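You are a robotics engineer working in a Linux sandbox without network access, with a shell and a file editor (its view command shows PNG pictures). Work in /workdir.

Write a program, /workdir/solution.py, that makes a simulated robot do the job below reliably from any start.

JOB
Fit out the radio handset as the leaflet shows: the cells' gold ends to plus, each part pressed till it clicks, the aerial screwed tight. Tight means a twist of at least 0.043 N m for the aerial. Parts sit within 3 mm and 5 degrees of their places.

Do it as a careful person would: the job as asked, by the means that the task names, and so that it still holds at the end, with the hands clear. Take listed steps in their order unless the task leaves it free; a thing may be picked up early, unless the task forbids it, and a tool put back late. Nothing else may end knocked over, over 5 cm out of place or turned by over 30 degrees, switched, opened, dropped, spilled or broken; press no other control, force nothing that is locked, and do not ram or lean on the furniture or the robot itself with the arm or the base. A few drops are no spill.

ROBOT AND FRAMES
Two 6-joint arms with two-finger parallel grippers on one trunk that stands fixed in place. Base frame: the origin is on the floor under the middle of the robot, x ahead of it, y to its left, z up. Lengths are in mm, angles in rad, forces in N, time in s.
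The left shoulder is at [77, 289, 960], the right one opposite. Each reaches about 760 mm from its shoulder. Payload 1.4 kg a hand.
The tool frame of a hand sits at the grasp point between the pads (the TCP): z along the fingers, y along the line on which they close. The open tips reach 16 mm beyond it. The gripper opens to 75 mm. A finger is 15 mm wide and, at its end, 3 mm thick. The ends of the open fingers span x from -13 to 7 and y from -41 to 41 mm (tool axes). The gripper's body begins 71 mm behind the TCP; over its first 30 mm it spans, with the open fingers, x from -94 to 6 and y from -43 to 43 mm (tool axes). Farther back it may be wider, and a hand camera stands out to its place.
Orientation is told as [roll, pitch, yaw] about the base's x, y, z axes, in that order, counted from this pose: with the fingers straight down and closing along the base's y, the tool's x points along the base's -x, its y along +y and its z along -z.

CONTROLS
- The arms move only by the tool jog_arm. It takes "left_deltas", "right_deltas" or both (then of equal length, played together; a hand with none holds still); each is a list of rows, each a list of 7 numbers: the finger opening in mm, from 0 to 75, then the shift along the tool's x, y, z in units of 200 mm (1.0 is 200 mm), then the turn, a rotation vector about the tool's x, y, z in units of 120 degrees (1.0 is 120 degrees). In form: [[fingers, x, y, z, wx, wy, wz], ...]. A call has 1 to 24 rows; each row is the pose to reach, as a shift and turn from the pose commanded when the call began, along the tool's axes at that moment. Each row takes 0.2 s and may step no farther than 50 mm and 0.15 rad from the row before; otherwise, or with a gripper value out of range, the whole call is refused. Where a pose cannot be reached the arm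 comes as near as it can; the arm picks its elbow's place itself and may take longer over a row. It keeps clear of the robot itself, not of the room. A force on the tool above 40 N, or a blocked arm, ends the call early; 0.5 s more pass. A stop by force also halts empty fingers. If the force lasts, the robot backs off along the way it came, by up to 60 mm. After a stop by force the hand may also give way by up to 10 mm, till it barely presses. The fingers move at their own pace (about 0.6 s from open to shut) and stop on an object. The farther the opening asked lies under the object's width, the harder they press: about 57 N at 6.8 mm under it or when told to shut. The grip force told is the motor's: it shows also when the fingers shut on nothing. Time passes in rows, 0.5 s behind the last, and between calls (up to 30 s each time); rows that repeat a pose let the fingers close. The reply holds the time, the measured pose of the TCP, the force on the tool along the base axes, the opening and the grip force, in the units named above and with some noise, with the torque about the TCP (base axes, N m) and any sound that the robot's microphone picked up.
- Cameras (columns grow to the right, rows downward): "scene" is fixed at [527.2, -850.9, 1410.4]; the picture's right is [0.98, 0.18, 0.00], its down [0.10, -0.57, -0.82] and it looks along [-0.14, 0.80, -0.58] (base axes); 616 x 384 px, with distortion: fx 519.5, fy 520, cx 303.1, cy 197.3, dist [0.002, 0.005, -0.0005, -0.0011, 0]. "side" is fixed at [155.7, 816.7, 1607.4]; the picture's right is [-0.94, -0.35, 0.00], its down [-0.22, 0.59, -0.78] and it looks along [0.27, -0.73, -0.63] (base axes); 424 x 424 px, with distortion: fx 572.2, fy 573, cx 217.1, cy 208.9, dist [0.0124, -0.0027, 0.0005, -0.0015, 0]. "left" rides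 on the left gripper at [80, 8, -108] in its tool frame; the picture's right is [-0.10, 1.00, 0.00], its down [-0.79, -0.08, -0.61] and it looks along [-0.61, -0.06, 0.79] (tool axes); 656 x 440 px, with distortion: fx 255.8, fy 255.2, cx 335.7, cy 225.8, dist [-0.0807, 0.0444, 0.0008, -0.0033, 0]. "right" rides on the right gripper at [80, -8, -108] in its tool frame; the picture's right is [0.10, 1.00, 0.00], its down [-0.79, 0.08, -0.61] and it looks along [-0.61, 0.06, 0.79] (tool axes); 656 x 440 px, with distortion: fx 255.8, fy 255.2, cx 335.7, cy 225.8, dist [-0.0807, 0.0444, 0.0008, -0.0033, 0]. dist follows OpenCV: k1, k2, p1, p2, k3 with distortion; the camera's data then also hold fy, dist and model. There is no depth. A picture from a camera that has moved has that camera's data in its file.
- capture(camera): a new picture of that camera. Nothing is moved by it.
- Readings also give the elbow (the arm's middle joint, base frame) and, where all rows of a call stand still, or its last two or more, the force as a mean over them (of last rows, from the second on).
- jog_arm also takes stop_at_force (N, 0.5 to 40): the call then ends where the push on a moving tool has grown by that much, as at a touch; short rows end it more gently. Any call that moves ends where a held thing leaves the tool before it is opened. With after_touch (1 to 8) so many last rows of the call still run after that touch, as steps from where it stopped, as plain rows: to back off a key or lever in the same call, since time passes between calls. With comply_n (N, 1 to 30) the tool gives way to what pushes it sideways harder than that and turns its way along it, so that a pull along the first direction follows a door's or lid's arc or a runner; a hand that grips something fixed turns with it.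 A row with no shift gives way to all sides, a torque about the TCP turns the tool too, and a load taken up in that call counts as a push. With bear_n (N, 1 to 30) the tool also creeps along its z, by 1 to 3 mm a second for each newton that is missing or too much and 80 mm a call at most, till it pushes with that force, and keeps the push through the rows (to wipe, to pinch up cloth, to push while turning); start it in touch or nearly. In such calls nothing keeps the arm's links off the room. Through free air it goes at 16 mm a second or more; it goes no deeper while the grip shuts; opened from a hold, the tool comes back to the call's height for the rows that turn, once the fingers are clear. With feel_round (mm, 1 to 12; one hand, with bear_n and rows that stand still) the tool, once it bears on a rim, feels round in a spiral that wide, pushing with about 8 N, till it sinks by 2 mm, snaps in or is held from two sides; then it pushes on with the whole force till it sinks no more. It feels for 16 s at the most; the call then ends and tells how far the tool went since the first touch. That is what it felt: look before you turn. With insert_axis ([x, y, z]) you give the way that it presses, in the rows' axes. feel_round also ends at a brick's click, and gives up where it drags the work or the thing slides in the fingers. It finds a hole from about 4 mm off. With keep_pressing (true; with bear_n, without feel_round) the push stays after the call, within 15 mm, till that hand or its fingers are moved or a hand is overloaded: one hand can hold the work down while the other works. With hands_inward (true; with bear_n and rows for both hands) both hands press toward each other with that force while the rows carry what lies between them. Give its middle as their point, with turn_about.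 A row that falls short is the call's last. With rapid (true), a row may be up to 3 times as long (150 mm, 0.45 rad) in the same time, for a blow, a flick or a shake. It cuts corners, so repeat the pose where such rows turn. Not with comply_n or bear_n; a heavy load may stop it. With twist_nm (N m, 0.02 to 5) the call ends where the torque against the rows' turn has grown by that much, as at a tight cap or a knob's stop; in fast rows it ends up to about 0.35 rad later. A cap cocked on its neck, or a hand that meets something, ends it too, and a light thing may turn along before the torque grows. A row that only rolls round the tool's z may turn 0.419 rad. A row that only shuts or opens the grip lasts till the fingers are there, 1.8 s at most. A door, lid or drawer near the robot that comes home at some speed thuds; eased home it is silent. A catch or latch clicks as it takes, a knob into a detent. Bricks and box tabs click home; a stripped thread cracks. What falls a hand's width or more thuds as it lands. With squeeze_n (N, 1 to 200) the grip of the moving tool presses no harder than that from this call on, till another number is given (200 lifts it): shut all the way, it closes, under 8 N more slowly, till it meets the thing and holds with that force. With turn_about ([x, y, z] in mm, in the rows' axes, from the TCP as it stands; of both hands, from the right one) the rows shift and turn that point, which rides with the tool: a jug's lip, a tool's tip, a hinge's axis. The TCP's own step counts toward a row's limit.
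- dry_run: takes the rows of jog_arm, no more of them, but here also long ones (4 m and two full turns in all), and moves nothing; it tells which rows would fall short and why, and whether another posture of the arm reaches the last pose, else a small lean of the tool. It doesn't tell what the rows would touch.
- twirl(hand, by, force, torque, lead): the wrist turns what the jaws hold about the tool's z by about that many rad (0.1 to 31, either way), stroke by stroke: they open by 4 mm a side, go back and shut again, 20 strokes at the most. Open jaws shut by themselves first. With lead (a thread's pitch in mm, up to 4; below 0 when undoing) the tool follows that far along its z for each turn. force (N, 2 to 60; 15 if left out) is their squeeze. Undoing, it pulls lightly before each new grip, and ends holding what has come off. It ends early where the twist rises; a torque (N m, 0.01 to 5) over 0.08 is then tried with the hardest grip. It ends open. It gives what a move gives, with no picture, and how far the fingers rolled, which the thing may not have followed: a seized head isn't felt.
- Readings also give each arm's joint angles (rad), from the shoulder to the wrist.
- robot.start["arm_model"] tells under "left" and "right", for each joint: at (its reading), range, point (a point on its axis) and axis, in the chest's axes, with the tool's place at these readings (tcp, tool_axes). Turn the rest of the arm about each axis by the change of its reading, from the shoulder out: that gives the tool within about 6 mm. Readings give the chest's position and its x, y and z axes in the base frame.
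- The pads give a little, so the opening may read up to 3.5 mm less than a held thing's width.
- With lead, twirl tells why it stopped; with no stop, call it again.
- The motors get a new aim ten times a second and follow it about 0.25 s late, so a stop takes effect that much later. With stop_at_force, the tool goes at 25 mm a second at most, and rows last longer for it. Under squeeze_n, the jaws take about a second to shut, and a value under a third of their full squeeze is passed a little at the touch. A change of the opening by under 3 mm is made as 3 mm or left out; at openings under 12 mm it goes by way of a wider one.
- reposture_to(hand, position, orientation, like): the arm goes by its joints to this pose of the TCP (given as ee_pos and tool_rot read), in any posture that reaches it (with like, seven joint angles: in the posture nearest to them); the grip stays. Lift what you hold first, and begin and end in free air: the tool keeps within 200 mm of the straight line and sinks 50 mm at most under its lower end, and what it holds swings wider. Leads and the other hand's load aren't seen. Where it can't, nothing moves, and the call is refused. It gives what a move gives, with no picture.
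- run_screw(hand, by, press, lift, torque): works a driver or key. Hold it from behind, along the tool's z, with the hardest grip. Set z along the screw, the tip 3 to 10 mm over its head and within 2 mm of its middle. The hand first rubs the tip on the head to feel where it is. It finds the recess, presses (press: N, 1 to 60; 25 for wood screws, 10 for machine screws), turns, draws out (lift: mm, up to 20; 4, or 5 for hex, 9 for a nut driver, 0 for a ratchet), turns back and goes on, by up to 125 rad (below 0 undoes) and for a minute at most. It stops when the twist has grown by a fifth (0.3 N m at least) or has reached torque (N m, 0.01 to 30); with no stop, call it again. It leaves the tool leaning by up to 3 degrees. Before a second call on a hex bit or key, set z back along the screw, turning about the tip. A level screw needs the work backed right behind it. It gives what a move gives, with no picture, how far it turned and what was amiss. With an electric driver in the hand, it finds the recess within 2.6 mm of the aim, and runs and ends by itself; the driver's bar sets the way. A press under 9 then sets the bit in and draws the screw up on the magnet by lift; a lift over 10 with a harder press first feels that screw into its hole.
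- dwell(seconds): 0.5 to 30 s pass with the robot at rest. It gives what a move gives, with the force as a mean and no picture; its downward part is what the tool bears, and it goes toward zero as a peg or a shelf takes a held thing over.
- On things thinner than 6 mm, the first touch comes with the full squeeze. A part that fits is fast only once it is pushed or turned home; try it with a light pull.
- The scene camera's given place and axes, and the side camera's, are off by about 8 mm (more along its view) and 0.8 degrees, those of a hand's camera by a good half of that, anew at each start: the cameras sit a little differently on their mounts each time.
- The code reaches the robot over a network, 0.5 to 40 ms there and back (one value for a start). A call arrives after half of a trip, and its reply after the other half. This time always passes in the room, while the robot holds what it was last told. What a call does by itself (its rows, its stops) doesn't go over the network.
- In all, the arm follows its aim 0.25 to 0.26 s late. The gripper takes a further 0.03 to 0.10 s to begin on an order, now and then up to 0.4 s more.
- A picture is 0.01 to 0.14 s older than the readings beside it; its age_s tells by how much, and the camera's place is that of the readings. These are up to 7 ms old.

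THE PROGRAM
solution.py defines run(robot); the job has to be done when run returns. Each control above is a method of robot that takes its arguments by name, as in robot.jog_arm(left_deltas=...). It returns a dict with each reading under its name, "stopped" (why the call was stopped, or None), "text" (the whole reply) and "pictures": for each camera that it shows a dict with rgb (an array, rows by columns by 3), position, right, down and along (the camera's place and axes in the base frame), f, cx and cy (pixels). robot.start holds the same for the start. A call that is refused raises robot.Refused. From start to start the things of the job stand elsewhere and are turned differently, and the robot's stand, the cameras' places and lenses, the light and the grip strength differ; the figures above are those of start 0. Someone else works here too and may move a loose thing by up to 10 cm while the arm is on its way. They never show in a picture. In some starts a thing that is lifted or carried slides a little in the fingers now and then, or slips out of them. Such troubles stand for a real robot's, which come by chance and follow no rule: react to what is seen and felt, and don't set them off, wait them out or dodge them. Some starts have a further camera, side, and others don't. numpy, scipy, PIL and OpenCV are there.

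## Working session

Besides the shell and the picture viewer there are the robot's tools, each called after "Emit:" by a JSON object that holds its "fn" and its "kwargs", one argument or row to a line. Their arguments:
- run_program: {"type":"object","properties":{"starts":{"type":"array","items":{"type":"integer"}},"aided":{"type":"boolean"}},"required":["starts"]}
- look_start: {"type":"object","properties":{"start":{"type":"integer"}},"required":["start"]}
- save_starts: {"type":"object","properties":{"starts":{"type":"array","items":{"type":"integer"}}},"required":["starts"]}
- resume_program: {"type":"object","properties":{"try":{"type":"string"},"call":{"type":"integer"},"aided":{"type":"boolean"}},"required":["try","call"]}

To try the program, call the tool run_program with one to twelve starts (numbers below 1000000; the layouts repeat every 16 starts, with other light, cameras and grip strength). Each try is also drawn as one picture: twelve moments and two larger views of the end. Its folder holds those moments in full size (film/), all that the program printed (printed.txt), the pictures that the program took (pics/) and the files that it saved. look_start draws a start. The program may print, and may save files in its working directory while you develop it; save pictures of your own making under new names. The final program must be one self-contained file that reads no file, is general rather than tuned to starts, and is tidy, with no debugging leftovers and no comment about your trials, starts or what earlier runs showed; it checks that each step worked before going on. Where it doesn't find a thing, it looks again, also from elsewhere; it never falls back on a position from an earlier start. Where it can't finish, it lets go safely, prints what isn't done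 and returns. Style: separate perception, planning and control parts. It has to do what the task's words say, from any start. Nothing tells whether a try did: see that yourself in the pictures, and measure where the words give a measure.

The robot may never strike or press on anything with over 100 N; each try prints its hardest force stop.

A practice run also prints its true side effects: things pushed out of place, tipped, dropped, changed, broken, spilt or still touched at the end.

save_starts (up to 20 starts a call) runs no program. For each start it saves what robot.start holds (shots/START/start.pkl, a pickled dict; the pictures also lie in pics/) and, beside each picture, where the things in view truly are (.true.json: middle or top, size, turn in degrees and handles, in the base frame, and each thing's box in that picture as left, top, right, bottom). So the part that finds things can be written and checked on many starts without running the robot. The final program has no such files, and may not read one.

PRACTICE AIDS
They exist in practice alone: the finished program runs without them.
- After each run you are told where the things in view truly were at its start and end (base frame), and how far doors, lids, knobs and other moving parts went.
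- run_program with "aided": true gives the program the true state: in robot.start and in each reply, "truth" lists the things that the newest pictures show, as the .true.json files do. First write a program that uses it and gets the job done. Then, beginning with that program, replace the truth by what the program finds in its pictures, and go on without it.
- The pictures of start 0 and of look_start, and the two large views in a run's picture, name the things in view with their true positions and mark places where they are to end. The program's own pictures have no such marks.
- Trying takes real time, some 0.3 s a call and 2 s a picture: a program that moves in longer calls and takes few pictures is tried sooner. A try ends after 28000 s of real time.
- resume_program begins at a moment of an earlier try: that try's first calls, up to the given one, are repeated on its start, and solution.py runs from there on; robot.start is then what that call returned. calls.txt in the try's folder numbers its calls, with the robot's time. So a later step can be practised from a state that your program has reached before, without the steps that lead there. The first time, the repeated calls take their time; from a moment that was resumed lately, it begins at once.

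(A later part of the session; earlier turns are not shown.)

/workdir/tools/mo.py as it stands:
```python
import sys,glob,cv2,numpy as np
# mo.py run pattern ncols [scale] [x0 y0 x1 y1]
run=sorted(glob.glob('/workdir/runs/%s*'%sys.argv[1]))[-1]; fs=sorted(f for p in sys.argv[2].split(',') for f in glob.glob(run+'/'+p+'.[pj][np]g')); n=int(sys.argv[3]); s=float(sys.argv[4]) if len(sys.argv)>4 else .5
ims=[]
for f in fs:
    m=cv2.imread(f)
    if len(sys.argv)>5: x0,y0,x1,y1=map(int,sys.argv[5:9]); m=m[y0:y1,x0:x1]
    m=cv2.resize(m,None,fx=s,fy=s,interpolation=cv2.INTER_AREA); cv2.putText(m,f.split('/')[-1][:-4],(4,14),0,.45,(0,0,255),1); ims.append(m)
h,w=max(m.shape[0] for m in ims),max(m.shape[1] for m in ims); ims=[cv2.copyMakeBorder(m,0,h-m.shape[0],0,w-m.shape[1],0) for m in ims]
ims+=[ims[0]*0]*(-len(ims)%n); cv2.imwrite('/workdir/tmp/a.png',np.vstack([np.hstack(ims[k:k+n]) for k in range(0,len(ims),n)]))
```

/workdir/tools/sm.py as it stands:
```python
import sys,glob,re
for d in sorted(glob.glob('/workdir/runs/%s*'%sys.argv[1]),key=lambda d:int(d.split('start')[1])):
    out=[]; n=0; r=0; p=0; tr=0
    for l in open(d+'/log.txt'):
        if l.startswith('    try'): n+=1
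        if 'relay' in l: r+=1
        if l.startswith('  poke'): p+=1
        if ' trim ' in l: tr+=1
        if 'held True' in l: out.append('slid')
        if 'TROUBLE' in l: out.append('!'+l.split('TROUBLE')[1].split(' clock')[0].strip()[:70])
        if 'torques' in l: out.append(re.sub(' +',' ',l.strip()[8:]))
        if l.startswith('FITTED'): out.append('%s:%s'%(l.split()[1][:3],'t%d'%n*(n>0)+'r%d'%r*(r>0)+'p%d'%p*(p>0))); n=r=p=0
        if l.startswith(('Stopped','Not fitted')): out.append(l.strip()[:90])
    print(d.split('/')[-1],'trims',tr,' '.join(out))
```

Emit:
{"fn": "run_program", "kwargs": {
  "starts": [86,118,134,33,34,36,37,39,40,48]
}}

```text
start 86: the program ran to its end; ended at 1182 s after 576 calls; force stops 0; side effects: none; picture: runs/049_start86/film.png
truly, at the start (base frame, mm): radio handset middle [530.0, 129.0, 767.0], turned 90.0 degrees; green cell middle [696.0, -34.0, 747.0], turned -13.0 degrees; green cell middle [519.0, -234.0, 747.0], turned 137.0 degrees; cell cover middle [680.0, 84.0, 752.0], turned 71.0 degrees; crystal middle [442.0, 65.0, 744.0], turned -10.0 degrees; red stick knob middle [435.0, 198.0, 750.0], turned 172.0 degrees; blue stick knob middle [491.0, -165.0, 750.0], turned 108.0 degrees; aerial middle [591.0, -49.0, 798.0], turned -81.0 degrees; cell holder middle [539.0, -57.0, 750.0], turned -81.0 degrees; black two-by-two sloped brick middle [505.0, -325.0, 752.0], turned 94.0 degrees; black two-by-two sloped brick middle [580.0, -325.0, 752.0], turned 97.0 degrees; yellow two-by-two sloped brick middle [505.0, -415.0, 752.0], turned 87.0 degrees
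truly, at the end (base frame, mm): radio handset middle [530.0, 127.0, 767.0], turned 91.0 degrees; green cell middle [566.0, 127.0, 781.0], turned 92.0 degrees; green cell middle [536.0, 127.0, 781.0], turned 92.0 degrees; cell cover middle [551.0, 127.0, 782.0], turned 91.0 degrees; crystal middle [490.0, 86.0, 782.0], turned -89.0 degrees; red stick knob middle [539.0, 67.0, 794.0], turned -7.0 degrees; blue stick knob middle [537.0, 187.0, 794.0], turned 121.0 degrees; aerial middle [490.0, 126.0, 825.0], turned -10.0 degrees; black two-by-two sloped brick middle [505.0, -325.0, 752.0], turned 94.0 degrees; yellow two-by-two sloped brick middle [505.0, -415.0, 752.0], turned 87.0 degrees; black two-by-two sloped brick middle [580.0, -325.0, 752.0], turned 97.0 degrees; red two-by-two sloped brick middle [580.0, -415.0, 752.0], turned 92.0 degrees
truly, parts that move: toy wheel turns from 0 (shut) to 360 (open) degrees: 0 at the start, 0 to 0 on the way, 0 at the end
The handset is fitted out.

start 118: the program ran to its end; ended at 1391 s after 708 calls; force stops 0; side effects: none; picture: runs/049_start118/film.png
truly, at the start (base frame, mm): radio handset middle [530.0, 129.0, 767.0], turned 90.0 degrees; green cell middle [696.0, -34.0, 747.0], turned -13.0 degrees; green cell middle [519.0, -234.0, 747.0], turned 137.0 degrees; cell cover middle [680.0, 84.0, 752.0], turned 71.0 degrees; crystal middle [442.0, 65.0, 744.0], turned -10.0 degrees; red stick knob middle [435.0, 198.0, 750.0], turned 172.0 degrees; blue stick knob middle [491.0, -165.0, 750.0], turned 108.0 degrees; aerial middle [591.0, -49.0, 798.0], turned -81.0 degrees; cell holder middle [539.0, -57.0, 750.0], turned -81.0 degrees; black two-by-two sloped brick middle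 [505.0, -325.0, 752.0], turned 94.0 degrees; black two-by-two sloped brick middle [580.0, -325.0, 752.0], turned 97.0 degrees; yellow two-by-two sloped brick middle [505.0, -415.0, 752.0], turned 87.0 degrees
truly, at the end (base frame, mm): radio handset middle [525.0, 125.0, 767.0], turned 94.0 degrees; green cell middle [561.0, 127.0, 782.0], turned 97.0 degrees; green cell middle [531.0, 125.0, 782.0], turned 97.0 degrees; cell cover middle [546.0, 126.0, 782.0], turned 94.0 degrees; crystal middle [487.0, 82.0, 782.0], turned 94.0 degrees; red stick knob middle [537.0, 66.0, 794.0], turned -151.0 degrees; blue stick knob middle [530.0, 185.0, 794.0], turned 121.0 degrees; aerial middle [486.0, 122.0, 825.0], turned -4.0 degrees; black two-by-two sloped brick middle [505.0, -325.0, 752.0], turned 94.0 degrees; yellow two-by-two sloped brick middle [505.0, -415.0, 752.0], turned 87.0 degrees; black two-by-two sloped brick middle [580.0, -325.0, 752.0], turned 97.0 degrees; red two-by-two sloped brick middle [580.0, -415.0, 752.0], turned 92.0 degrees
truly, parts that move: toy wheel turns from 0 (shut) to 360 (open) degrees: 0 at the start, 0 to 0 on the way, 0 at the end
  TROUBLE the crystal is not where it was clock 640.0
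  look round 0
The handset is fitted out.

start 134: the program ran to its end; ended at 1387 s after 690 calls; force stops 0; side effects: none; picture: runs/049_start134/film.png
truly, at the start (base frame, mm): radio handset middle [530.0, 129.0, 767.0], turned 90.0 degrees; green cell middle [696.0, -34.0, 747.0], turned -13.0 degrees; green cell middle [519.0, -234.0, 747.0], turned 137.0 degrees; cell cover middle [680.0, 84.0, 752.0], turned 71.0 degrees; crystal middle [442.0, 65.0, 744.0], turned -10.0 degrees; red stick knob middle [435.0, 198.0, 750.0], turned 172.0 degrees; blue stick knob middle [491.0, -165.0, 750.0], turned 108.0 degrees; aerial middle [591.0, -49.0, 798.0], turned -81.0 degrees; cell holder middle [539.0, -57.0, 750.0], turned -81.0 degrees; black two-by-two sloped brick middle [505.0, -325.0, 752.0], turned 94.0 degrees; black two-by-two sloped brick middle [580.0, -325.0, 752.0], turned 97.0 degrees; yellow two-by-two sloped brick middle [505.0, -415.0, 752.0], turned 87.0 degrees
truly, at the end (base frame, mm): radio handset middle [526.0, 120.0, 767.0], turned 95.0 degrees; green cell middle [562.0, 123.0, 781.0], turned 95.0 degrees; green cell middle [532.0, 120.0, 782.0], turned 98.0 degrees; cell cover middle [547.0, 122.0, 782.0], turned 95.0 degrees; crystal middle [489.0, 76.0, 782.0], turned 95.0 degrees; red stick knob middle [539.0, 61.0, 794.0], turned -132.0 degrees; blue stick knob middle [529.0, 180.0, 794.0], turned 169.0 degrees; aerial middle [486.0, 116.0, 825.0], turned -6.0 degrees; black two-by-two sloped brick middle [505.0, -325.0, 752.0], turned 94.0 degrees; yellow two-by-two sloped brick middle [505.0, -415.0, 752.0], turned 87.0 degrees; black two-by-two sloped brick middle [580.0, -325.0, 752.0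], turned 97.0 degrees; red two-by-two sloped brick middle [580.0, -415.0, 752.0], turned 92.0 degrees
truly, parts that move: toy wheel turns from 0 (shut) to 360 (open) degrees: 0 at the start, 0 to 0 on the way, 0 at the end
  TROUBLE the right arm stopped: stopped in row 10 (right hand): the held thing left the tool; the commanded pose is now the measured one clock 205.7
  look round 0
  TROUBLE the crystal is not where it was clock 688.8
  look round 0
The handset is fitted out.

start 33: the program ran to its end; ended at 1043 s after 502 calls; force stops 0; side effects: none; picture: runs/049_start33/film.png
truly, at the start (base frame, mm): radio handset middle [522.0, 122.0, 767.0], turned -148.0 degrees; green cell middle [470.0, -12.0, 752.0], turned -93.0 degrees; green cell middle [447.0, -125.0, 747.0], turned 16.0 degrees; cell cover middle [352.0, 49.0, 752.0], turned 43.0 degrees; crystal middle [346.0, 222.0, 744.0], turned -102.0 degrees; red stick knob middle [389.0, 289.0, 750.0], turned 104.0 degrees; blue stick knob middle [544.0, 309.0, 750.0], turned 7.0 degrees; aerial middle [492.0, -62.0, 798.0], turned -90.0 degrees; cell holder middle [440.0, -62.0, 750.0], turned -90.0 degrees; black two-by-two sloped brick middle [405.0, -225.0, 752.0], turned 94.0 degrees; black two-by-two sloped brick middle [480.0, -225.0, 752.0], turned 97.0 degrees; yellow two-by-two sloped brick middle [405.0, -315.0, 752.0], turned 87.0 degrees; red two-by-two sloped brick middle [555.0, -225.0, 752.0], turned -90.0 degrees; red two-by-two sloped brick middle [480.0, -315.0, 752.0], turned 92.0 degrees
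truly, at the end (base frame, mm): radio handset middle [520.0, 124.0, 767.0], turned -147.0 degrees; green cell middle [501.0, 154.0, 781.0], turned -148.0 degrees; green cell middle [517.0, 129.0, 781.0], turned -146.0 degrees; cell cover middle [509.0, 141.0, 782.0], turned 33.0 degrees; crystal middle [576.0, 111.0, 782.0], turned 32.0 degrees; red stick knob middle [566.0, 163.0, 794.0], turned -92.0 degrees; blue stick knob middle [465.0, 98.0, 794.0], turned -111.0 degrees; aerial middle [542.0, 90.0, 825.0], turned -26.0 degrees; yellow two-by-two sloped brick middle [405.0, -315.0, 752.0], turned 87.0 degrees; black two-by-two sloped brick middle [405.0, -225.0, 752.0], turned 94.0 degrees; red two-by-two sloped brick middle [480.0, -315.0, 752.0], turned 92.0 degrees; black two-by-two sloped brick middle [480.0, -225.0, 752.0], turned 97.0 degrees; toy wheel middle [485.0, -411.0, 754.0], turned to 0.0 degrees (shut 0.0, open 360.0); dark grey wheeled base middle [525.0, -460.0, 758.0], turned -90.0 degrees; grey two-by-four building plate middle [555.0, -315.0, 745.0], turned -82.0 degrees; toy wheel middle [485.0, -509.0, 754.0], turned to 0.0 degrees (shut 0.0, open 360.0)
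truly, parts that move: toy wheel turns from 0 (shut) to 360 (open) degrees: 0 at the start, 0 to 0 on the way, 0 at the end; toy wheel turns from 0 (shut) to 360 (open) degrees: 0 at the start, 0 to 0 on the way, 0 at the end; toy wheel turns from 0 (shut) to 360 (open) degrees: 0 at the start, 0 to 0 on the way, 0 at the end
The handset is fitted out.

start 34: the program ran to its end; ended at 1044 s after 511 calls; force stops 0; side effects: none; picture: runs/049_start34/film.png
truly, at the start (base frame, mm): radio handset middle [477.0, -79.0, 767.0], turned 149.0 degrees; green cell middle [627.0, 7.0, 747.0], turned -23.0 degrees; green cell middle [354.0, 1.0, 747.0], turned -66.0 degrees; cell cover middle [548.0, 58.0, 752.0], turned -26.0 degrees; crystal middle [421.0, 90.0, 744.0], turned -153.0 degrees; red stick knob middle [446.0, 167.0, 750.0], turned 113.0 degrees; blue stick knob middle [361.0, 63.0, 750.0], turned -59.0 degrees; aerial middle [689.0, -168.0, 798.0], turned -49.0 degrees; cell holder middle [650.0, -203.0, 750.0], turned -49.0 degrees; leaflet middle [735.0, 156.0, 873.0], turned -40.0 degrees
truly, at the end (base frame, mm): radio handset middle [479.0, -80.0, 767.0], turned 151.0 degrees; green cell middle [496.0, -49.0, 781.0], turned 149.0 degrees; green cell middle [482.0, -75.0, 781.0], turned 150.0 degrees; cell cover middle [489.0, -62.0, 782.0], turned -29.0 degrees; crystal middle [494.0, -136.0, 782.0], turned 153.0 degrees; red stick knob middle [535.0, -102.0, 794.0], turned 73.0 degrees; blue stick knob middle [430.0, -45.0, 794.0], turned -141.0 degrees; aerial middle [460.0, -115.0, 825.0], turned -14.0 degrees
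truly, parts that move: toy wheel turns from 0 (shut) to 360 (open) degrees: 0 at the start, 0 to 0 on the way, 0 at the end
The handset is fitted out.

start 36: the program ran to its end; ended at 1031 s after 510 calls; force stops 0; side effects: none; picture: runs/049_start36/film.png
truly, at the start (base frame, mm): radio handset middle [479.0, -11.0, 767.0], turned 2.0 degrees; green cell middle [612.0, -224.0, 747.0], turned 29.0 degrees; green cell middle [464.0, -132.0, 747.0], turned -8.0 degrees; cell cover middle [570.0, 140.0, 752.0], turned 147.0 degrees; crystal middle [433.0, 95.0, 744.0], turned 85.0 degrees; red stick knob middle [495.0, 205.0, 750.0], turned 173.0 degrees; blue stick knob middle [660.0, 227.0, 750.0], turned -169.0 degrees; aerial middle [527.0, -192.0, 798.0], turned -97.0 degrees; cell holder middle [475.0, -186.0, 750.0], turned -97.0 degrees; black two-by-two sloped brick middle [455.0, -325.0, 752.0], turned 94.0 degrees; black two-by-two sloped brick middle [530.0, -325.0, 752.0], turned 97.0 degrees; yellow two-by-two sloped brick middle [455.0, -415.0, 752.0], turned 87.0 degrees; red two-by-two sloped brick middle [605.0, -325.0, 752.0], turned -90.0 degrees; red two-by-two sloped brick middle [530.0, -415.0, 752.0], turned 92.0 degrees
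truly, at the end (base frame, mm): radio handset middle [482.0, -17.0, 767.0], turned 0.0 degrees; green cell middle [482.0, -53.0, 781.0], turned 2.0 degrees; green cell middle [482.0, -23.0, 781.0], turned 0.0 degrees; cell cover middle [482.0, -38.0, 782.0], turned -180.0 degrees; crystal middle [442.0, 24.0, 782.0], turned 1.0 degrees; red stick knob middle [422.0, -25.0, 794.0], turned -44.0 degrees; blue stick knob middle [542.0, -24.0, 794.0], turned 170.0 degrees; aerial middle [482.0, 23.0, 825.0], turned 1.0 degrees; black two-by-two sloped brick middle [455.0, -325.0, 752.0], turned 94.0 degrees; yellow two-by-two sloped brick middle [455.0, -415.0, 752.0], turned 87.0 degrees; cell holder middle [473.0, -186.0, 750.0], turned -97.0 degrees; black two-by-two sloped brick middle [530.0, -325.0, 752.0], turned 97.0 degrees; red two-by-two sloped brick middle [530.0, -415.0, 752.0], turned 92.0 degrees; red two-by-two sloped brick middle [605.0, -325.0, 752.0], turned -90.0 degrees; toy wheel middle [535.0, -511.0, 754.0], turned to 0.0 degrees (shut 0.0, open 360.0)
truly, parts that move: toy wheel turns from 0 (shut) to 360 (open) degrees: 0 at the start, 0 to 0 on the way, 0 at the end
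The handset is fitted out.

start 37: the program ran to its end; ended at 1926 s after 947 calls; force stops 0; side effects: none; picture: runs/049_start37/film.png
truly, at the start (base frame, mm): radio handset middle [522.0, -74.0, 767.0], turned 138.0 degrees; green cell middle [580.0, -223.0, 747.0], turned 60.0 degrees; green cell middle [495.0, 74.0, 747.0], turned 86.0 degrees; cell cover middle [351.0, -141.0, 752.0], turned -96.0 degrees; crystal middle [367.0, 20.0, 744.0], turned -94.0 degrees; red stick knob middle [351.0, -52.0, 750.0], turned 26.0 degrees; blue stick knob middle [434.0, 84.0, 750.0], turned 114.0 degrees; aerial middle [497.0, -245.0, 798.0], turned -76.0 degrees; cell holder middle [446.0, -258.0, 750.0], turned -76.0 degrees; black two-by-two sloped brick middle [405.0, -425.0, 752.0], turned 94.0 degrees; black two-by-two sloped brick middle [480.0, -425.0, 752.0], turned 97.0 degrees
truly, at the end (base frame, mm): radio handset middle [501.0, -90.0, 767.0], turned 133.0 degrees; green cell middle [527.0, -65.0, 781.0], turned 131.0 degrees; green cell middle [505.0, -86.0, 781.0], turned 134.0 degrees; cell cover middle [516.0, -75.0, 782.0], turned -46.0 degrees; crystal middle [499.0, -147.0, 782.0], turned 133.0 degrees; red stick knob middle [548.0, -128.0, 794.0], turned 51.0 degrees; blue stick knob middle [465.0, -41.0, 794.0], turned 102.0 degrees; aerial middle [529.0, -141.0, 777.0], turned -116.0 degrees; black two-by-two sloped brick middle [405.0, -425.0, 752.0], turned 94.0 degrees; cell holder middle [444.0, -258.0, 750.0], turned -76.0 degrees; black two-by-two sloped brick middle [480.0, -425.0, 752.0], turned 97.0 degrees; yellow two-by-two sloped brick middle [405.0, -515.0, 752.0], turned 87.0 degrees;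 red two-by-two sloped brick middle [555.0, -425.0, 752.0], turned -90.0 degrees; red two-by-two sloped brick middle [480.0, -515.0, 752.0], turned 92.0 degrees
  TROUBLE the aerial is not on its stud clock 849.5
  look round 0
  look round 1
  look round 2
  look round 3
  look round 4
  look round 5
  look round 6
  look round 7
Stopped: the aerial is not on its stud
Not fitted: aerial

start 39: the program ran to its end; ended at 1217 s after 588 calls; force stops 0; side effects: none; picture: runs/049_start39/film.png
truly, at the start (base frame, mm): radio handset middle [473.0, 34.0, 767.0], turned -89.0 degrees; green cell middle [571.0, -97.0, 747.0], turned 107.0 degrees; green cell middle [590.0, -185.0, 747.0], turned 145.0 degrees; cell cover middle [594.0, 117.0, 752.0], turned -159.0 degrees; crystal middle [519.0, 188.0, 744.0], turned -29.0 degrees; red stick knob middle [392.0, 255.0, 750.0], turned -147.0 degrees; blue stick knob middle [430.0, 161.0, 750.0], turned -45.0 degrees; aerial middle [525.0, -133.0, 798.0], turned -90.0 degrees; yellow two-by-two sloped brick middle [455.0, -365.0, 752.0], turned 87.0 degrees; black two-by-two sloped brick middle [455.0, -275.0, 752.0], turned 94.0 degrees; toy wheel middle [535.0, -461.0, 754.0], turned to 0.0 degrees (shut 0.0, open 360.0); red two-by-two sloped brick middle [530.0, -365.0, 752.0], turned 92.0 degrees; toy wheel middle [535.0, -559.0, 754.0], turned to 0.0 degrees (shut 0.0, open 360.0); dark grey wheeled base middle [575.0, -510.0, 758.0], turned -90.0 degrees; black two-by-two sloped brick middle [530.0, -275.0, 752.0], turned 97.0 degrees; cell holder middle [473.0, -133.0, 750.0], turned -90.0 degrees
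truly, at the end (base frame, mm): radio handset middle [472.0, 33.0, 767.0], turned -89.0 degrees; green cell middle [466.0, 33.0, 781.0], turned -87.0 degrees; green cell middle [436.0, 33.0, 781.0], turned -87.0 degrees; cell cover middle [451.0, 33.0, 782.0], turned 91.0 degrees; crystal middle [513.0, 74.0, 782.0], turned 91.0 degrees; red stick knob middle [464.0, 93.0, 794.0], turned -163.0 degrees; blue stick knob middle [465.0, -27.0, 794.0], turned -35.0 degrees; aerial middle [512.0, 34.0, 825.0], turned 7.0 degrees; black two-by-two sloped brick middle [455.0, -275.0, 752.0], turned 94.0 degrees; yellow two-by-two sloped brick middle [455.0, -365.0, 752.0], turned 87.0 degrees; black two-by-two sloped brick middle [530.0, -275.0, 752.0], turned 97.0 degrees; red two-by-two sloped brick middle [530.0, -365.0, 752.0], turned 92.0 degrees; cell holder middle [472.0, -133.0, 750.0], turned -90.0 degrees; toy wheel middle [535.0, -461.0, 754.0], turned to 0.0 degrees (shut 0.0, open 360.0); red two-by-two sloped brick middle [605.0, -275.0, 752.0], turned -90.0 degrees; grey two-by-four building plate middle [605.0, -365.0, 745.0], turned -82.0 degrees
truly, parts that move: toy wheel turns from 0 (shut) to 360 (open) degrees: 0 at the start, 0 to 0 on the way, 0 at the end; toy wheel turns from 0 (shut) to 360 (open) degrees: 0 at the start, 0 to 0 on the way, 0 at the end; toy wheel turns from 0 (shut) to 360 (open) degrees: 0 at the start, 0 to 0 on the way, 0 at the end; toy wheel turns from 0 (shut) to 360 (open) degrees: 0 at the start, 0 to 0 on the way, 0 at the end
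  TROUBLE the crystal is not where it was clock 534.6
  look round 0
The handset is fitted out.

start 40: the program ran to its end; ended at 1300 s after 664 calls; force stops 1, the hardest at 40 N; side effects: none; picture: runs/049_start40/film.png
truly, at the start (base frame, mm): radio handset middle [433.0, 53.0, 767.0], turned -86.0 degrees; green cell middle [618.0, 7.0, 747.0], turned 82.0 degrees; green cell middle [599.0, 83.0, 747.0], turned -134.0 degrees; cell cover middle [386.0, 208.0, 752.0], turned 85.0 degrees; crystal middle [485.0, 185.0, 744.0], turned 42.0 degrees; red stick knob middle [549.0, -35.0, 750.0], turned -169.0 degrees; blue stick knob middle [523.0, 110.0, 750.0], turned -114.0 degrees; aerial middle [471.0, -90.0, 798.0], turned -90.0 degrees; yellow two-by-two sloped brick middle [405.0, -365.0, 752.0], turned 87.0 degrees; black two-by-two sloped brick middle [405.0, -275.0, 752.0], turned 94.0 degrees; toy wheel middle [485.0, -461.0, 754.0], turned to 0.0 degrees (shut 0.0, open 360.0); red two-by-two sloped brick middle [480.0, -365.0, 752.0], turned 92.0 degrees; black two-by-two sloped brick middle [480.0, -275.0, 752.0], turned 97.0 degrees; toy wheel middle [485.0, -559.0, 754.0], turned to 0.0 degrees (shut 0.0, open 360.0); dark grey wheeled base middle [525.0, -510.0, 758.0], turned -90.0 degrees; grey two-by-four building plate middle [555.0, -365.0, 745.0], turned -82.0 degrees
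truly, at the end (base frame, mm): radio handset middle [433.0, 53.0, 767.0], turned -86.0 degrees; green cell middle [397.0, 51.0, 781.0], turned -88.0 degrees; green cell middle [427.0, 53.0, 781.0], turned -87.0 degrees; cell cover middle [412.0, 52.0, 782.0], turned 94.0 degrees; crystal middle [471.0, 95.0, 782.0], turned -86.0 degrees; red stick knob middle [421.0, 112.0, 794.0], turned -141.0 degrees; blue stick knob middle [429.0, -7.0, 794.0], turned -135.0 degrees; aerial middle [473.0, 56.0, 825.0], turned -32.0 degrees; black two-by-two sloped brick middle [405.0, -275.0, 752.0], turned 94.0 degrees; yellow two-by-two sloped brick middle [405.0, -365.0, 752.0], turned 87.0 degrees; black two-by-two sloped brick middle [480.0, -275.0, 752.0], turned 97.0 degrees; red two-by-two sloped brick middle [480.0, -365.0, 752.0], turned 92.0 degrees; toy wheel middle [485.0, -461.0, 754.0], turned to 0.0 degrees (shut 0.0, open 360.0); red two-by-two sloped brick middle [555.0, -275.0, 752.0], turned -90.0 degrees; cell holder middle [417.0, -91.0, 750.0], turned -91.0 degrees; grey two-by-four building plate middle [555.0, -365.0, 745.0], turned -82.0 degrees
truly, parts that move: toy wheel turns from 0 (shut) to 360 (open) degrees: 0 at the start, 0 to 0 on the way, 0 at the end; toy wheel turns from 0 (shut) to 360 (open) degrees: 0 at the start, 0 to 0 on the way, 0 at the end; toy wheel turns from 0 (shut) to 360 (open) degrees: 0 at the start, 0 to 0 on the way, 0 at the end; toy wheel turns from 0 (shut) to 360 (open) degrees: 0 at the start, 0 to 0 on the way, 0 at the end
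  TROUBLE: takes it out again
  TROUBLE the left arm stopped: stopped in row 1 (left hand): the force on the tool passed its limit at 40 N (the readings are from after the stop); the commanded pose is now the measured one clock 530.4
  TROUBLE the fingers did not close squarely on the second cell clock 547.8
The handset is fitted out.

start 48: the program ran to its end; ended at 892 s after 442 calls; force stops 0; side effects: none; picture: runs/049_start48/film.png
truly, at the start (base frame, mm): radio handset middle [512.0, -40.0, 767.0], turned -15.0 degrees; green cell middle [528.0, -178.0, 747.0], turned 19.0 degrees; green cell middle [544.0, -258.0, 747.0], turned -81.0 degrees; cell cover middle [456.0, 128.0, 752.0], turned 62.0 degrees; crystal middle [372.0, -50.0, 744.0], turned 130.0 degrees; red stick knob middle [329.0, 32.0, 750.0], turned 69.0 degrees; blue stick knob middle [362.0, 156.0, 750.0], turned 93.0 degrees; aerial middle [482.0, -198.0, 798.0], turned -77.0 degrees; yellow two-by-two sloped brick middle [405.0, -465.0, 752.0], turned 87.0 degrees; black two-by-two sloped brick middle [405.0, -375.0, 752.0], turned 94.0 degrees; red two-by-two sloped brick middle [480.0, -465.0, 752.0], turned 92.0 degrees; toy wheel middle [485.0, -561.0, 754.0], turned to 0.0 degrees (shut 0.0, open 360.0); black two-by-two sloped brick middle [480.0, -375.0, 752.0], turned 97.0 degrees; toy wheel middle [485.0, -659.0, 754.0], turned to 0.0 degrees (shut 0.0, open 360.0); dark grey wheeled base middle [525.0, -610.0, 758.0], turned -90.0 degrees; grey two-by-four building plate middle [555.0, -465.0, 745.0], turned -82.0 degrees
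truly, at the end (base frame, mm): radio handset middle [511.0, -40.0, 767.0], turned -15.0 degrees; green cell middle [509.0, -46.0, 781.0], turned -17.0 degrees; green cell middle [502.0, -75.0, 781.0], turned -16.0 degrees; cell cover middle [506.0, -60.0, 782.0], turned -15.0 degrees; crystal middle [483.0, 10.0, 782.0], turned 165.0 degrees; red stick knob middle [451.0, -32.0, 794.0], turned -127.0 degrees; blue stick knob middle [567.0, -63.0, 794.0], turned 55.0 degrees; aerial middle [521.0, -1.0, 825.0], turned -55.0 degrees; black two-by-two sloped brick middle [405.0, -375.0, 752.0], turned 94.0 degrees; cell holder middle [427.0, -210.0, 750.0], turned -77.0 degrees; black two-by-two sloped brick middle [480.0, -375.0, 752.0], turned 97.0 degrees; yellow two-by-two sloped brick middle [405.0, -465.0, 752.0], turned 87.0 degrees; red two-by-two sloped brick middle [480.0, -465.0, 752.0], turned 92.0 degrees; red two-by-two sloped brick middle [555.0, -375.0, 752.0], turned -90.0 degrees; grey two-by-four building plate middle [555.0, -465.0, 745.0], turned -82.0 degrees
truly, parts that move: toy wheel turns from 0 (shut) to 360 (open) degrees: 0 at the start, 0 to 0 on the way, 0 at the end; toy wheel turns from 0 (shut) to 360 (open) degrees: 0 at the start, 0 to 0 on the way, 0 at the end; toy wheel turns from 0 (shut) to 360 (open) degrees: 0 at the start, 0 to 0 on the way, 0 at the end
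The handset is fitted out.
```

```bash
cd /workdir; python3 tools/sm.py 049 | cut -c1-330; cat runs/049*/log.txt | grep 'path lag' | awk '{print $NF}' | sort -n | tail -5 | tr '\n' ' '; awk '/FITTED blue/,/look round 1/' runs/049_start37/log.txt | grep -v 'path\|fits' | cut -c1-260
```

```text
049_start33 trims 42 fir:p1 sec:p1 cov:t1 cry:t1r1 red:t1 blu:t1 [ 90 80 110 70 80 70 80 60 60 80 120 170 190 180 200] aer:t2
049_start34 trims 35 fir:p1 slid sec:r1p1 cov:t1 cry:t2r1 red:t1 blu:t1 [ 30 90 90 60 50 60 70 70 70 60 70 80 170 130 190] aer:t1
049_start36 trims 42 fir:p1 sec:p1 slid cov:t1 cry:t3r1 red:t1 blu:t1 [ 30 90 100 60 80 50 100 100 70 80 80 160 230 190 240] aer:t1
049_start37 trims 53 fir:p1 slid sec:p1 cov:t1 cry:t2r1 red:t2 blu:t1 slid !the aerial is not on its stud Stopped: the aerial is not on its stud Not fitted: aerial
049_start39 trims 54 fir:r1p1 sec:p1 cov:t1 !the crystal is not where it was cry:t3r1 red:t1 blu:t1 [ 60 50 70 70 40 100 80 70 80 50 40 160 150 200 180] aer:t1
049_start40 trims 56 fir:p1 slid !: takes it out again slid !the left arm stopped: stopped in row 1 (left hand): the force on the t !the fingers did not close squarely on the second cell slid sec:r1p5 cov:t1 cry:t1r1 red:t2 blu:t1 [ 70 70 60 100 50 90 70 80 80 90 100 120 170 210 150] aer:t1
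049_start48 trims 27 fir:p1 sec:p1 cov:t1 cry:t1 red:t1 blu:t1 [ 30 70 40 110 70 30 50 100 90 60 30 120 240 220 270] aer:t1
049_start86 trims 52 fir:p1 sec:r1p1 cov:t1r1 cry:t1r1 red:t2 blu:t1 [ 40 40 50 80 70 90 80 70 50 10 90 10 190 160 140] aer:t1
049_start118 trims 83 fir:r1p1 sec:r1p3 slid cov:t1r1 !the crystal is not where it was cry:t3r1 red:t3 blu:t1 [100 90 40 60 100 50 70 60 70 40 60 110 160 200 210] aer:t2
049_start134 trims 48 !the right arm stopped: stopped in row 10 (right hand): the held thing  fir:r1p1 sec:r1p1 slid cov:t1r1 !the crystal is not where it was cry:t1r1 red:t2 blu:t1 [ 80 40 100 10 50 100 90 50 60 30 30 80 170 160 210] aer:t1
0.86 1.05 1.29 1.58 2.09 FITTED blue knob clock 656.3
  @333 
  take aerial right cost 2.3 lean 22 skew 0.0 opening 34 [ 495.0 -244.7  795.6]
      [d038]
    part [-0.6 -0.7  0.7 -0.2  0.1  0.0]
      [d039]
    part [-1.0 -0.3 -0.1  0.0  0.0 -0.3]
    width 13.5 of 14.5 [-0.7 -1.2  1.6  0.0  0.0 -0.5]
      [d040]
    held False [-0.2 -0.1 -0.2] [-0.4  0.2  0.2] w 13.5
  @342 
  deliver aerial seat lean 23 [ 487.2 -106.3  806.0]
      [d041]
    held None [0.0 0.0 0.0] [0.0 0.0 0.0] w 13.5
    handset moved [-1.3 -0.4  0.3 -0.1  0.0 -0.2]
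      [d042]
    held False [0.3 0.1 0.3] [ 0.4 -0.1 -0.2] w 13.5
    handset moved [ 0.5  0.6 -0.2  0.2  0.0  0.0]
        trim [-2.9 -0.1] 6.5 [3, 4]
        trim [1.1 0.2] 6.0 [3, 4]
        trim [ 0.0 -0.5] 6.2 [3, 4]
        trim [1.6 0.9] 5.8 [3, 4]
        trim [-1.2 -0.0] 6.3 [3, 4]
        trim [-2.0 -0.8] 6.4 [3, 4]
        trim [-0.2 -0.3] 6.2 [3, 4]
    trimmed [-1.0 -2.5 14.2] [-0.4 -0.1  0.3] [-1.8 -0.8 -0.1] w 13.5 
    lowered [-0.2 -0.3  8.4] [ 0.3 -0.4  0.2] [-3.0 -2.0  3.8] w 13.5 
    sunk [-1.8  0.9  7.8] [ 0.4 -0.3  0.1] [-0.1 -0.2  9.2] w 13.5 
    try [0.0 0.0] sight [ 0.4 -0.9] height 7.8
      [d043]
    held True [ 1.4 -0.3  8.2] [-0.7  4.4  0.3] w 13.5
    handset moved [ 4.0  6.5  2.2 -0.3 -0.7 -2.2]
      [d044]
    held None [0.0 0.0 0.0] [0.0 0.0 0.0] w 13.5
    handset moved [ 0.5  6.1  5.1 -0.1  1.0 -0.3]
        trim [-2.3  1.3] -6.6 [3, 4]
        trim [-0.8  1.2] -7.0 [3, 4]
        trim [1.5 0.8] -7.2 [3, 4]
        trim [1.7 0.8] -7.3 [3, 4]
        trim [2.0 1.3] -7.4 [3, 4]
        trim [ 1.1 -2.4] -6.6 [3, 4]
        trim [ 0.7 -1.9] -6.6 [3, 4]
        trim [ 1.1 -1.2] -6.8 [3, 4]
        trim [ 0.9 -0.8] -6.8 [3, 4]
        trim [-0.8 -0.7] -6.6 [3, 4]
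        trim [ 0.4 -1.1] -6.7 [3, 4]
        trim [ 0.3 -0.6] -6.7 [3, 4]
    trimmed [1.3 3.7 1.2] [ 2.2 -2.4  0.4] [-2.3 -1.1 -0.2] w 13.5 
    lowered [1.7 3.6 1.1] [ 2.3 -2.4  0.4] [-3.8 -1.6  0.1] w 13.5 
    sunk [ 0.9  3.8 -1.2] [ 2.3 -2.5  0.3] [-0.1 -0.4  2.0] w 13.5 
    try [-0.4  1.4] sight [ 0.4 -0.9] height -1.2
  @397 
  screw right angle 97 lean 28
    handset moved [ 3.5  9.8 -7.0  0.2 -0.5 -1.2]
  @400 
  screw right angle 97 lean 28
    handset moved [-2.9  1.2 -0.3 -0.1  0.1 -1.1]
    handset moved [ 0.1  1.0 -0.1  0.0  0.0 -0.1]
    stroke 1 w 28.5 turned -97.1 [50.0 40.0 30.0] [-3.7 -3.4  0.3] q [94.4 29.6] lag [  5  23 -21  20  19  14] off [ 8.7 -1.6 16.7] 
    handset moved [-0.1 -0.4  0.3  0.0  0.0  0.1]
    stroke 2 w 28.5 turned -97.2 [ 70.0 -10.0  30.0] [-4.5 -3.6  0.2] q [95.7 28.5] lag [  7  24 -22  21  18  15] off [ 5.4 -0.7 16.1] 
    handset moved [-0.2  0.1  0.1  0.1  0.1 -0.1]
  TROUBLE the aerial is not on its stud clock 849.5
  @432 
  look round 0
  found aerial []
  @461 
  look round 1
```

```bash
cd /workdir && awk '/FITTED first/,/FITTED second/' runs/049_start40/log.txt | grep -v 'path\|fits' | cut -c1-200
```

```text
FITTED first cell clock 267.1
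  @122 
  take second cell left cost 9.5 lean -31 skew 0.3 opening 33 [617.4   6.3 746.7]
      [d008]
    part [ 0.9  0.3  1.2  0.0 -0.0  0.2]
      [d009]
    part [-0.6 -0.2  1.6  0.0 -0.0  0.6]
    width 12.8 of 14.0 [ 0.7 -2.3 -0.6  0.1  0.5  0.5]
  @134 
  take second cell left cost 7.3 lean -31 skew 0.0 opening 34 [617.5   5.8 749.5]
      [d010]
    part [ 2.7  1.4  1.0 -0.0 -0.0 -0.6]
      [d011]
    part [-1.0  0.0  0.9 -0.0 -0.0  0.1]
    width 13.1 of 14.0 [-0.6 -0.8  0.5  0.0 -0.1  0.1]
      [d012]
    held False [0.0 0.1 0.3] [-0.0  1.1 -0.1] w 13.1
  @142 
  deliver second cell seat lean -15 [396.3  46.4 799.6]
      [d013]
    held False [-0.8 -0.7 -0.2] [ 0.1 -0.5 -0.0] w 13.0
    handset moved [-0.8 -0.5  0.8  0.2  0.1 -0.0]
      [d014]
    held True [ 0.5  0.6 -0.7] [-0.0  6.9  0.1] w 13.0
    handset moved [-0.4 -0.3 -0.7 -0.1  0.1  0.1]
    in -1 [ 4.0  0.4  3.8  0.3  0.0 -0.0] [0.6 0.2 1.8] w 13.0 
    3.5 [ 2.8  0.1  4.5  0.4 -1.1 -0.4] [ 4.4 -6.8  1.0] w 13.0 
    -2.0 [ 3.3  0.3  4.0  0.5 -1.2 -0.4] [ 0.1 -4.9  5.2] w 13.0 
  @155 
  poke second cell left 0.0 lean 0
    handset moved [ 1.0  0.8  0.2  0.0 -0.1 -0.1]
        trim [-1.7  1.0] 8.1 [3, 4]
        trim [ 0.7 -0.8] 8.2 [3, 4]
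        trim [ 1.0 -1.5] 8.4 [3, 4]
        trim [-0.5  0.1] 8.2 [3, 4]
    8 [1.5 2.5 5.8] [ 1.0 -1.5  7.2] 
    14 [1.1 2.1 4.7] [ 0.1  0.4 12.2] 
    20 [1.1 1.9 3.9] [ 0.6 -0.2 18.9] 
    25 [1.2 1.7 3.3] [ 0.8  0.5 24.7] 
    30 [-0.2 -0.1  1.1] [ 0.2 -0.1 28.4] 
    35 [-1.0 -1.7 -3.4] [ 1.7 -0.4 32.5] 
  @176 
  poke second cell left 17.0 lean 0
    handset moved [-1.5  1.3  0.3 -0.0 -0.0  0.2]
        trim [-0.4 -0.4] 12.6 [3, 4]
        trim [-1.0 -1.1] 12.7 [3, 4]
        trim [-0.6 -1.1] 12.7 [3, 4]
        trim [-0.5 -0.7] 12.7 [3, 4]
        trim [-0.6 -0.5] 12.8 [3, 4]
        trim [-0.5 -0.4] 12.8 [3, 4]
    8 [ 2.8  3.8 11.1] [-0.1  0.0 10.5] 
    14 [ 2.7  3.6 10.4] [-0.1  1.8 12.3] 
    20 [2.9 3.2 9.7] [ 0.1  0.3 18.1] 
    25 [2.5 2.8 8.5] [-1.0  1.7 24.0] 
    30 [1.2 1.0 5.5] [ 1.3  0.7 28.6] 
    35 [0.1 0.3 1.7] [ 1.2  0.3 33.1] 
  @201 
  poke second cell left -17.0 lean 0
    handset moved [ 1.5 -0.8 -0.3  0.1  0.0 -0.2]
        trim [-1.9  1.4] 9.5 [3, 4]
        trim [-0.5  0.2] 9.7 [3, 4]
    8 [ 0.5 -0.4 -1.6] [0.2 1.0 5.3] 
    14 [ 0.2 -0.4 -2.6] [ 1.5 -1.1 14.3] 
    20 [ 0.3 -0.8 -3.6] [ 1.8 -0.3 19.3] 
    25 [-0.5 -1.3 -4.6] [ 1.6 -0.8 24.8] 
    30 [-1.4 -2.5 -6.3] [ 1.1 -1.2 29.7] 
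  @219 
  poke second cell left 0.0 lean 0
    handset moved [-1.3  0.1  0.2 -0.2  0.0  0.0]
        trim [-0.8  0.1] 10.3 [3, 4]
        trim [ 0.5 -0.3] 10.2 [3, 4]
        trim [-0.1 -0.1] 10.2 [3, 4]
    8 [1.1 1.2 4.7] [ 1.2 -1.1  7.8] 
    14 [1.1 0.9 3.8] [ 1.7  0.1 13.9] 
    20 [1.1 0.8 2.7] [ 0.1  0.1 19.2] 
    25 [1.0 0.1 2.0] [ 1.5  0.4 25.0] 
    30 [-0.7 -1.2 -0.8] [-0.2  0.8 29.1] 
    35 [-1.5 -2.6 -4.3] [ 1.4  0.5 32.0] 
  @238 
  TROUBLE: takes it out again
  @238 
  take second cell left cost 1.6 lean -0 skew 0.0 opening 34 [396.7  52.0 786.6]
      [d015]
    part None
      [d016]
    part None
      [d017]
    part None
      [d018]
    part None
    width 13.0 of 14.0 [ 0.6 -0.2  0.2 -0.3  0.3  0.7]
    handset moved [ 1.1 -0.1 -0.4  0.1  0.0  1.0]
    handset moved [-0.8  0.3  0.3  0.0 -0.0  0.1]
      [d019]
    held True [-0.6  0.8 -9.8] [-0.1 -5.1  1.0] w 12.8
  @254 
  deliver second cell relay lean -11 [530.8 219.6 759.4]
      [d020]
    held False [-0.2  0.0 -0.1] [-0.0  0.1  0.3] w 12.8
  @266 
  take second cell left cost 1.3 lean -6 skew 0.0 opening 34 [531.6 219.3 758.4]
      [d021]
    part [-1.6  2.2 -0.2  0.0  0.0  0.2]
      [d022]
    part [-0.0 -1.1 -0.5  0.1  0.0 -0.2]
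   STOP [[15, 1013, 1260, 894, 1407, 1532], [15, 1013, 1260, 894, 1407, 1532], [15, 1013, 1260, 894, 1407, 1532]] [  21.8  982.5 1243.3  911.0 1411.7 1527.4] {}
  TROUBLE the left arm stopped: stopped in row 1 (left hand): the force on the tool passed its limit at 40 N (the readings are from after the stop); the commanded pose is now the measured one clock 53
  @278 
  take second cell left cost 1.5 lean 17 skew 0.0 opening 34 [530.0 220.4 757.7]
      [d023]
    part [-1.4 -2.0 -0.6  0.1 -0.0  0.4]
      [d024]
    part None
    width 0.0 of 14.0 [-0.3 -2.3 -4.0  0.5 -0.0 -0.1]
  TROUBLE the fingers did not close squarely on the second cell clock 547.8
  @289 
  take second cell left cost 1.9 lean -28 skew 0.0 opening 34 [528.6 218.4 757.1]
      [d025]
    part [-0.6  6.1 -0.5 -0.0 -0.0 -1.0]
      [d026]
    part [-0.9  0.1 -0.7 -0.1 -0.0  0.3]
    width 11.9 of 14.0 [-0.3 -0.3 -0.1 -0.3 -0.3  0.0]
      [d027]
    held True [-4.4 -0.0  5.2] [ 0.1  4.7 -0.1] w 11.9
  @298 
  deliver second cell seat lean -4 [396.7  53.5 804.8]
      [d028]
    held False [ 0.0 -0.0  0.2] [ 0.0  0.5 -0.0] w 11.9
    handset moved [ 1.0 -0.2  0.1 -0.0 -0.1 -0.3]
      [d029]
    held False [-0.1 -0.0 -0.1] [-0.0 -0.0  0.0] w 11.9
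    handset moved [-0.2 -0.0 -0.4  0.0  0.1  0.1]
    in -1 [ 3.1 -0.0  3.9 -0.2  0.1  0.1] [ 0.4 -0.1  1.6] w 11.9 
    3.5 [-1.9 -0.6  1.9 -0.1 -0.1 -0.2] [ 4.0 -4.9 -0.6] w 11.9 
    -2.0 [-1.4 -0.1  0.4  0.1 -0.3 -0.1] [ 1.6 -2.8  2.5] w 11.9 
  @310 
  poke second cell left 0.0 lean 0
    handset moved [-0.5 -0.6  0.4  0.0  0.0 -0.2]
        trim [-0.7 -1.0] 10.1 [3, 4]
        trim [0.5 0.6] 9.8 [3, 4]
        trim [0.6 0.8] 9.7 [3, 4]
        trim [0.5 0.7] 9.7 [3, 4]
        trim [0.3 0.1] 9.8 [3, 4]
    8 [ 2.5  0.4 -0.6] [-1.2  1.4  5.3] snap
FITTED second cell clock 619.4
```

```bash
cd /workdir && python3 tools/mo.py 049_start37 'd040*,d041*,d042*,d043*,d044*' 3 .8 300 100 1000 800; cp tmp/a.png tmp/b.png;  python3 tools/mo.py 049_start40 'd012*,d013*,d014*,d015*,d019*,d021*' 3 .9 350 100 950 600; grep -h 'path lag' runs/049*/log.txt -B1 -A2 | awk '/path lag/ && $NF>0.8 {print}'; grep -c 'path lag' runs/049*/log.txt
```

```text
      path lag [  0  51 -62  37  -1  -8] 1.29
      path lag [ -7  42 -51  38 -10  12] 1.05
      path lag [ 18 -20 101 -39 -18  -9] 2.09
      path lag [-10  40 -41  -7  -9 -14] 0.85
      path lag [  3  12  15 -38  10  14] 0.86
      path lag [-10  37 -40  27  15 -12] 0.84
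      path lag [  9  38 -41  24 -11  17] 0.86
      path lag [  9 -12  76 -28  -6   5] 1.58
runs/049_start118/log.txt:49
runs/049_start134/log.txt:52
runs/049_start33/log.txt:31
runs/049_start34/log.txt:34
runs/049_start36/log.txt:33
runs/049_start37/log.txt:78
runs/049_start39/log.txt:43
runs/049_start40/log.txt:51
runs/049_start48/log.txt:30
runs/049_start86/log.txt:36
```

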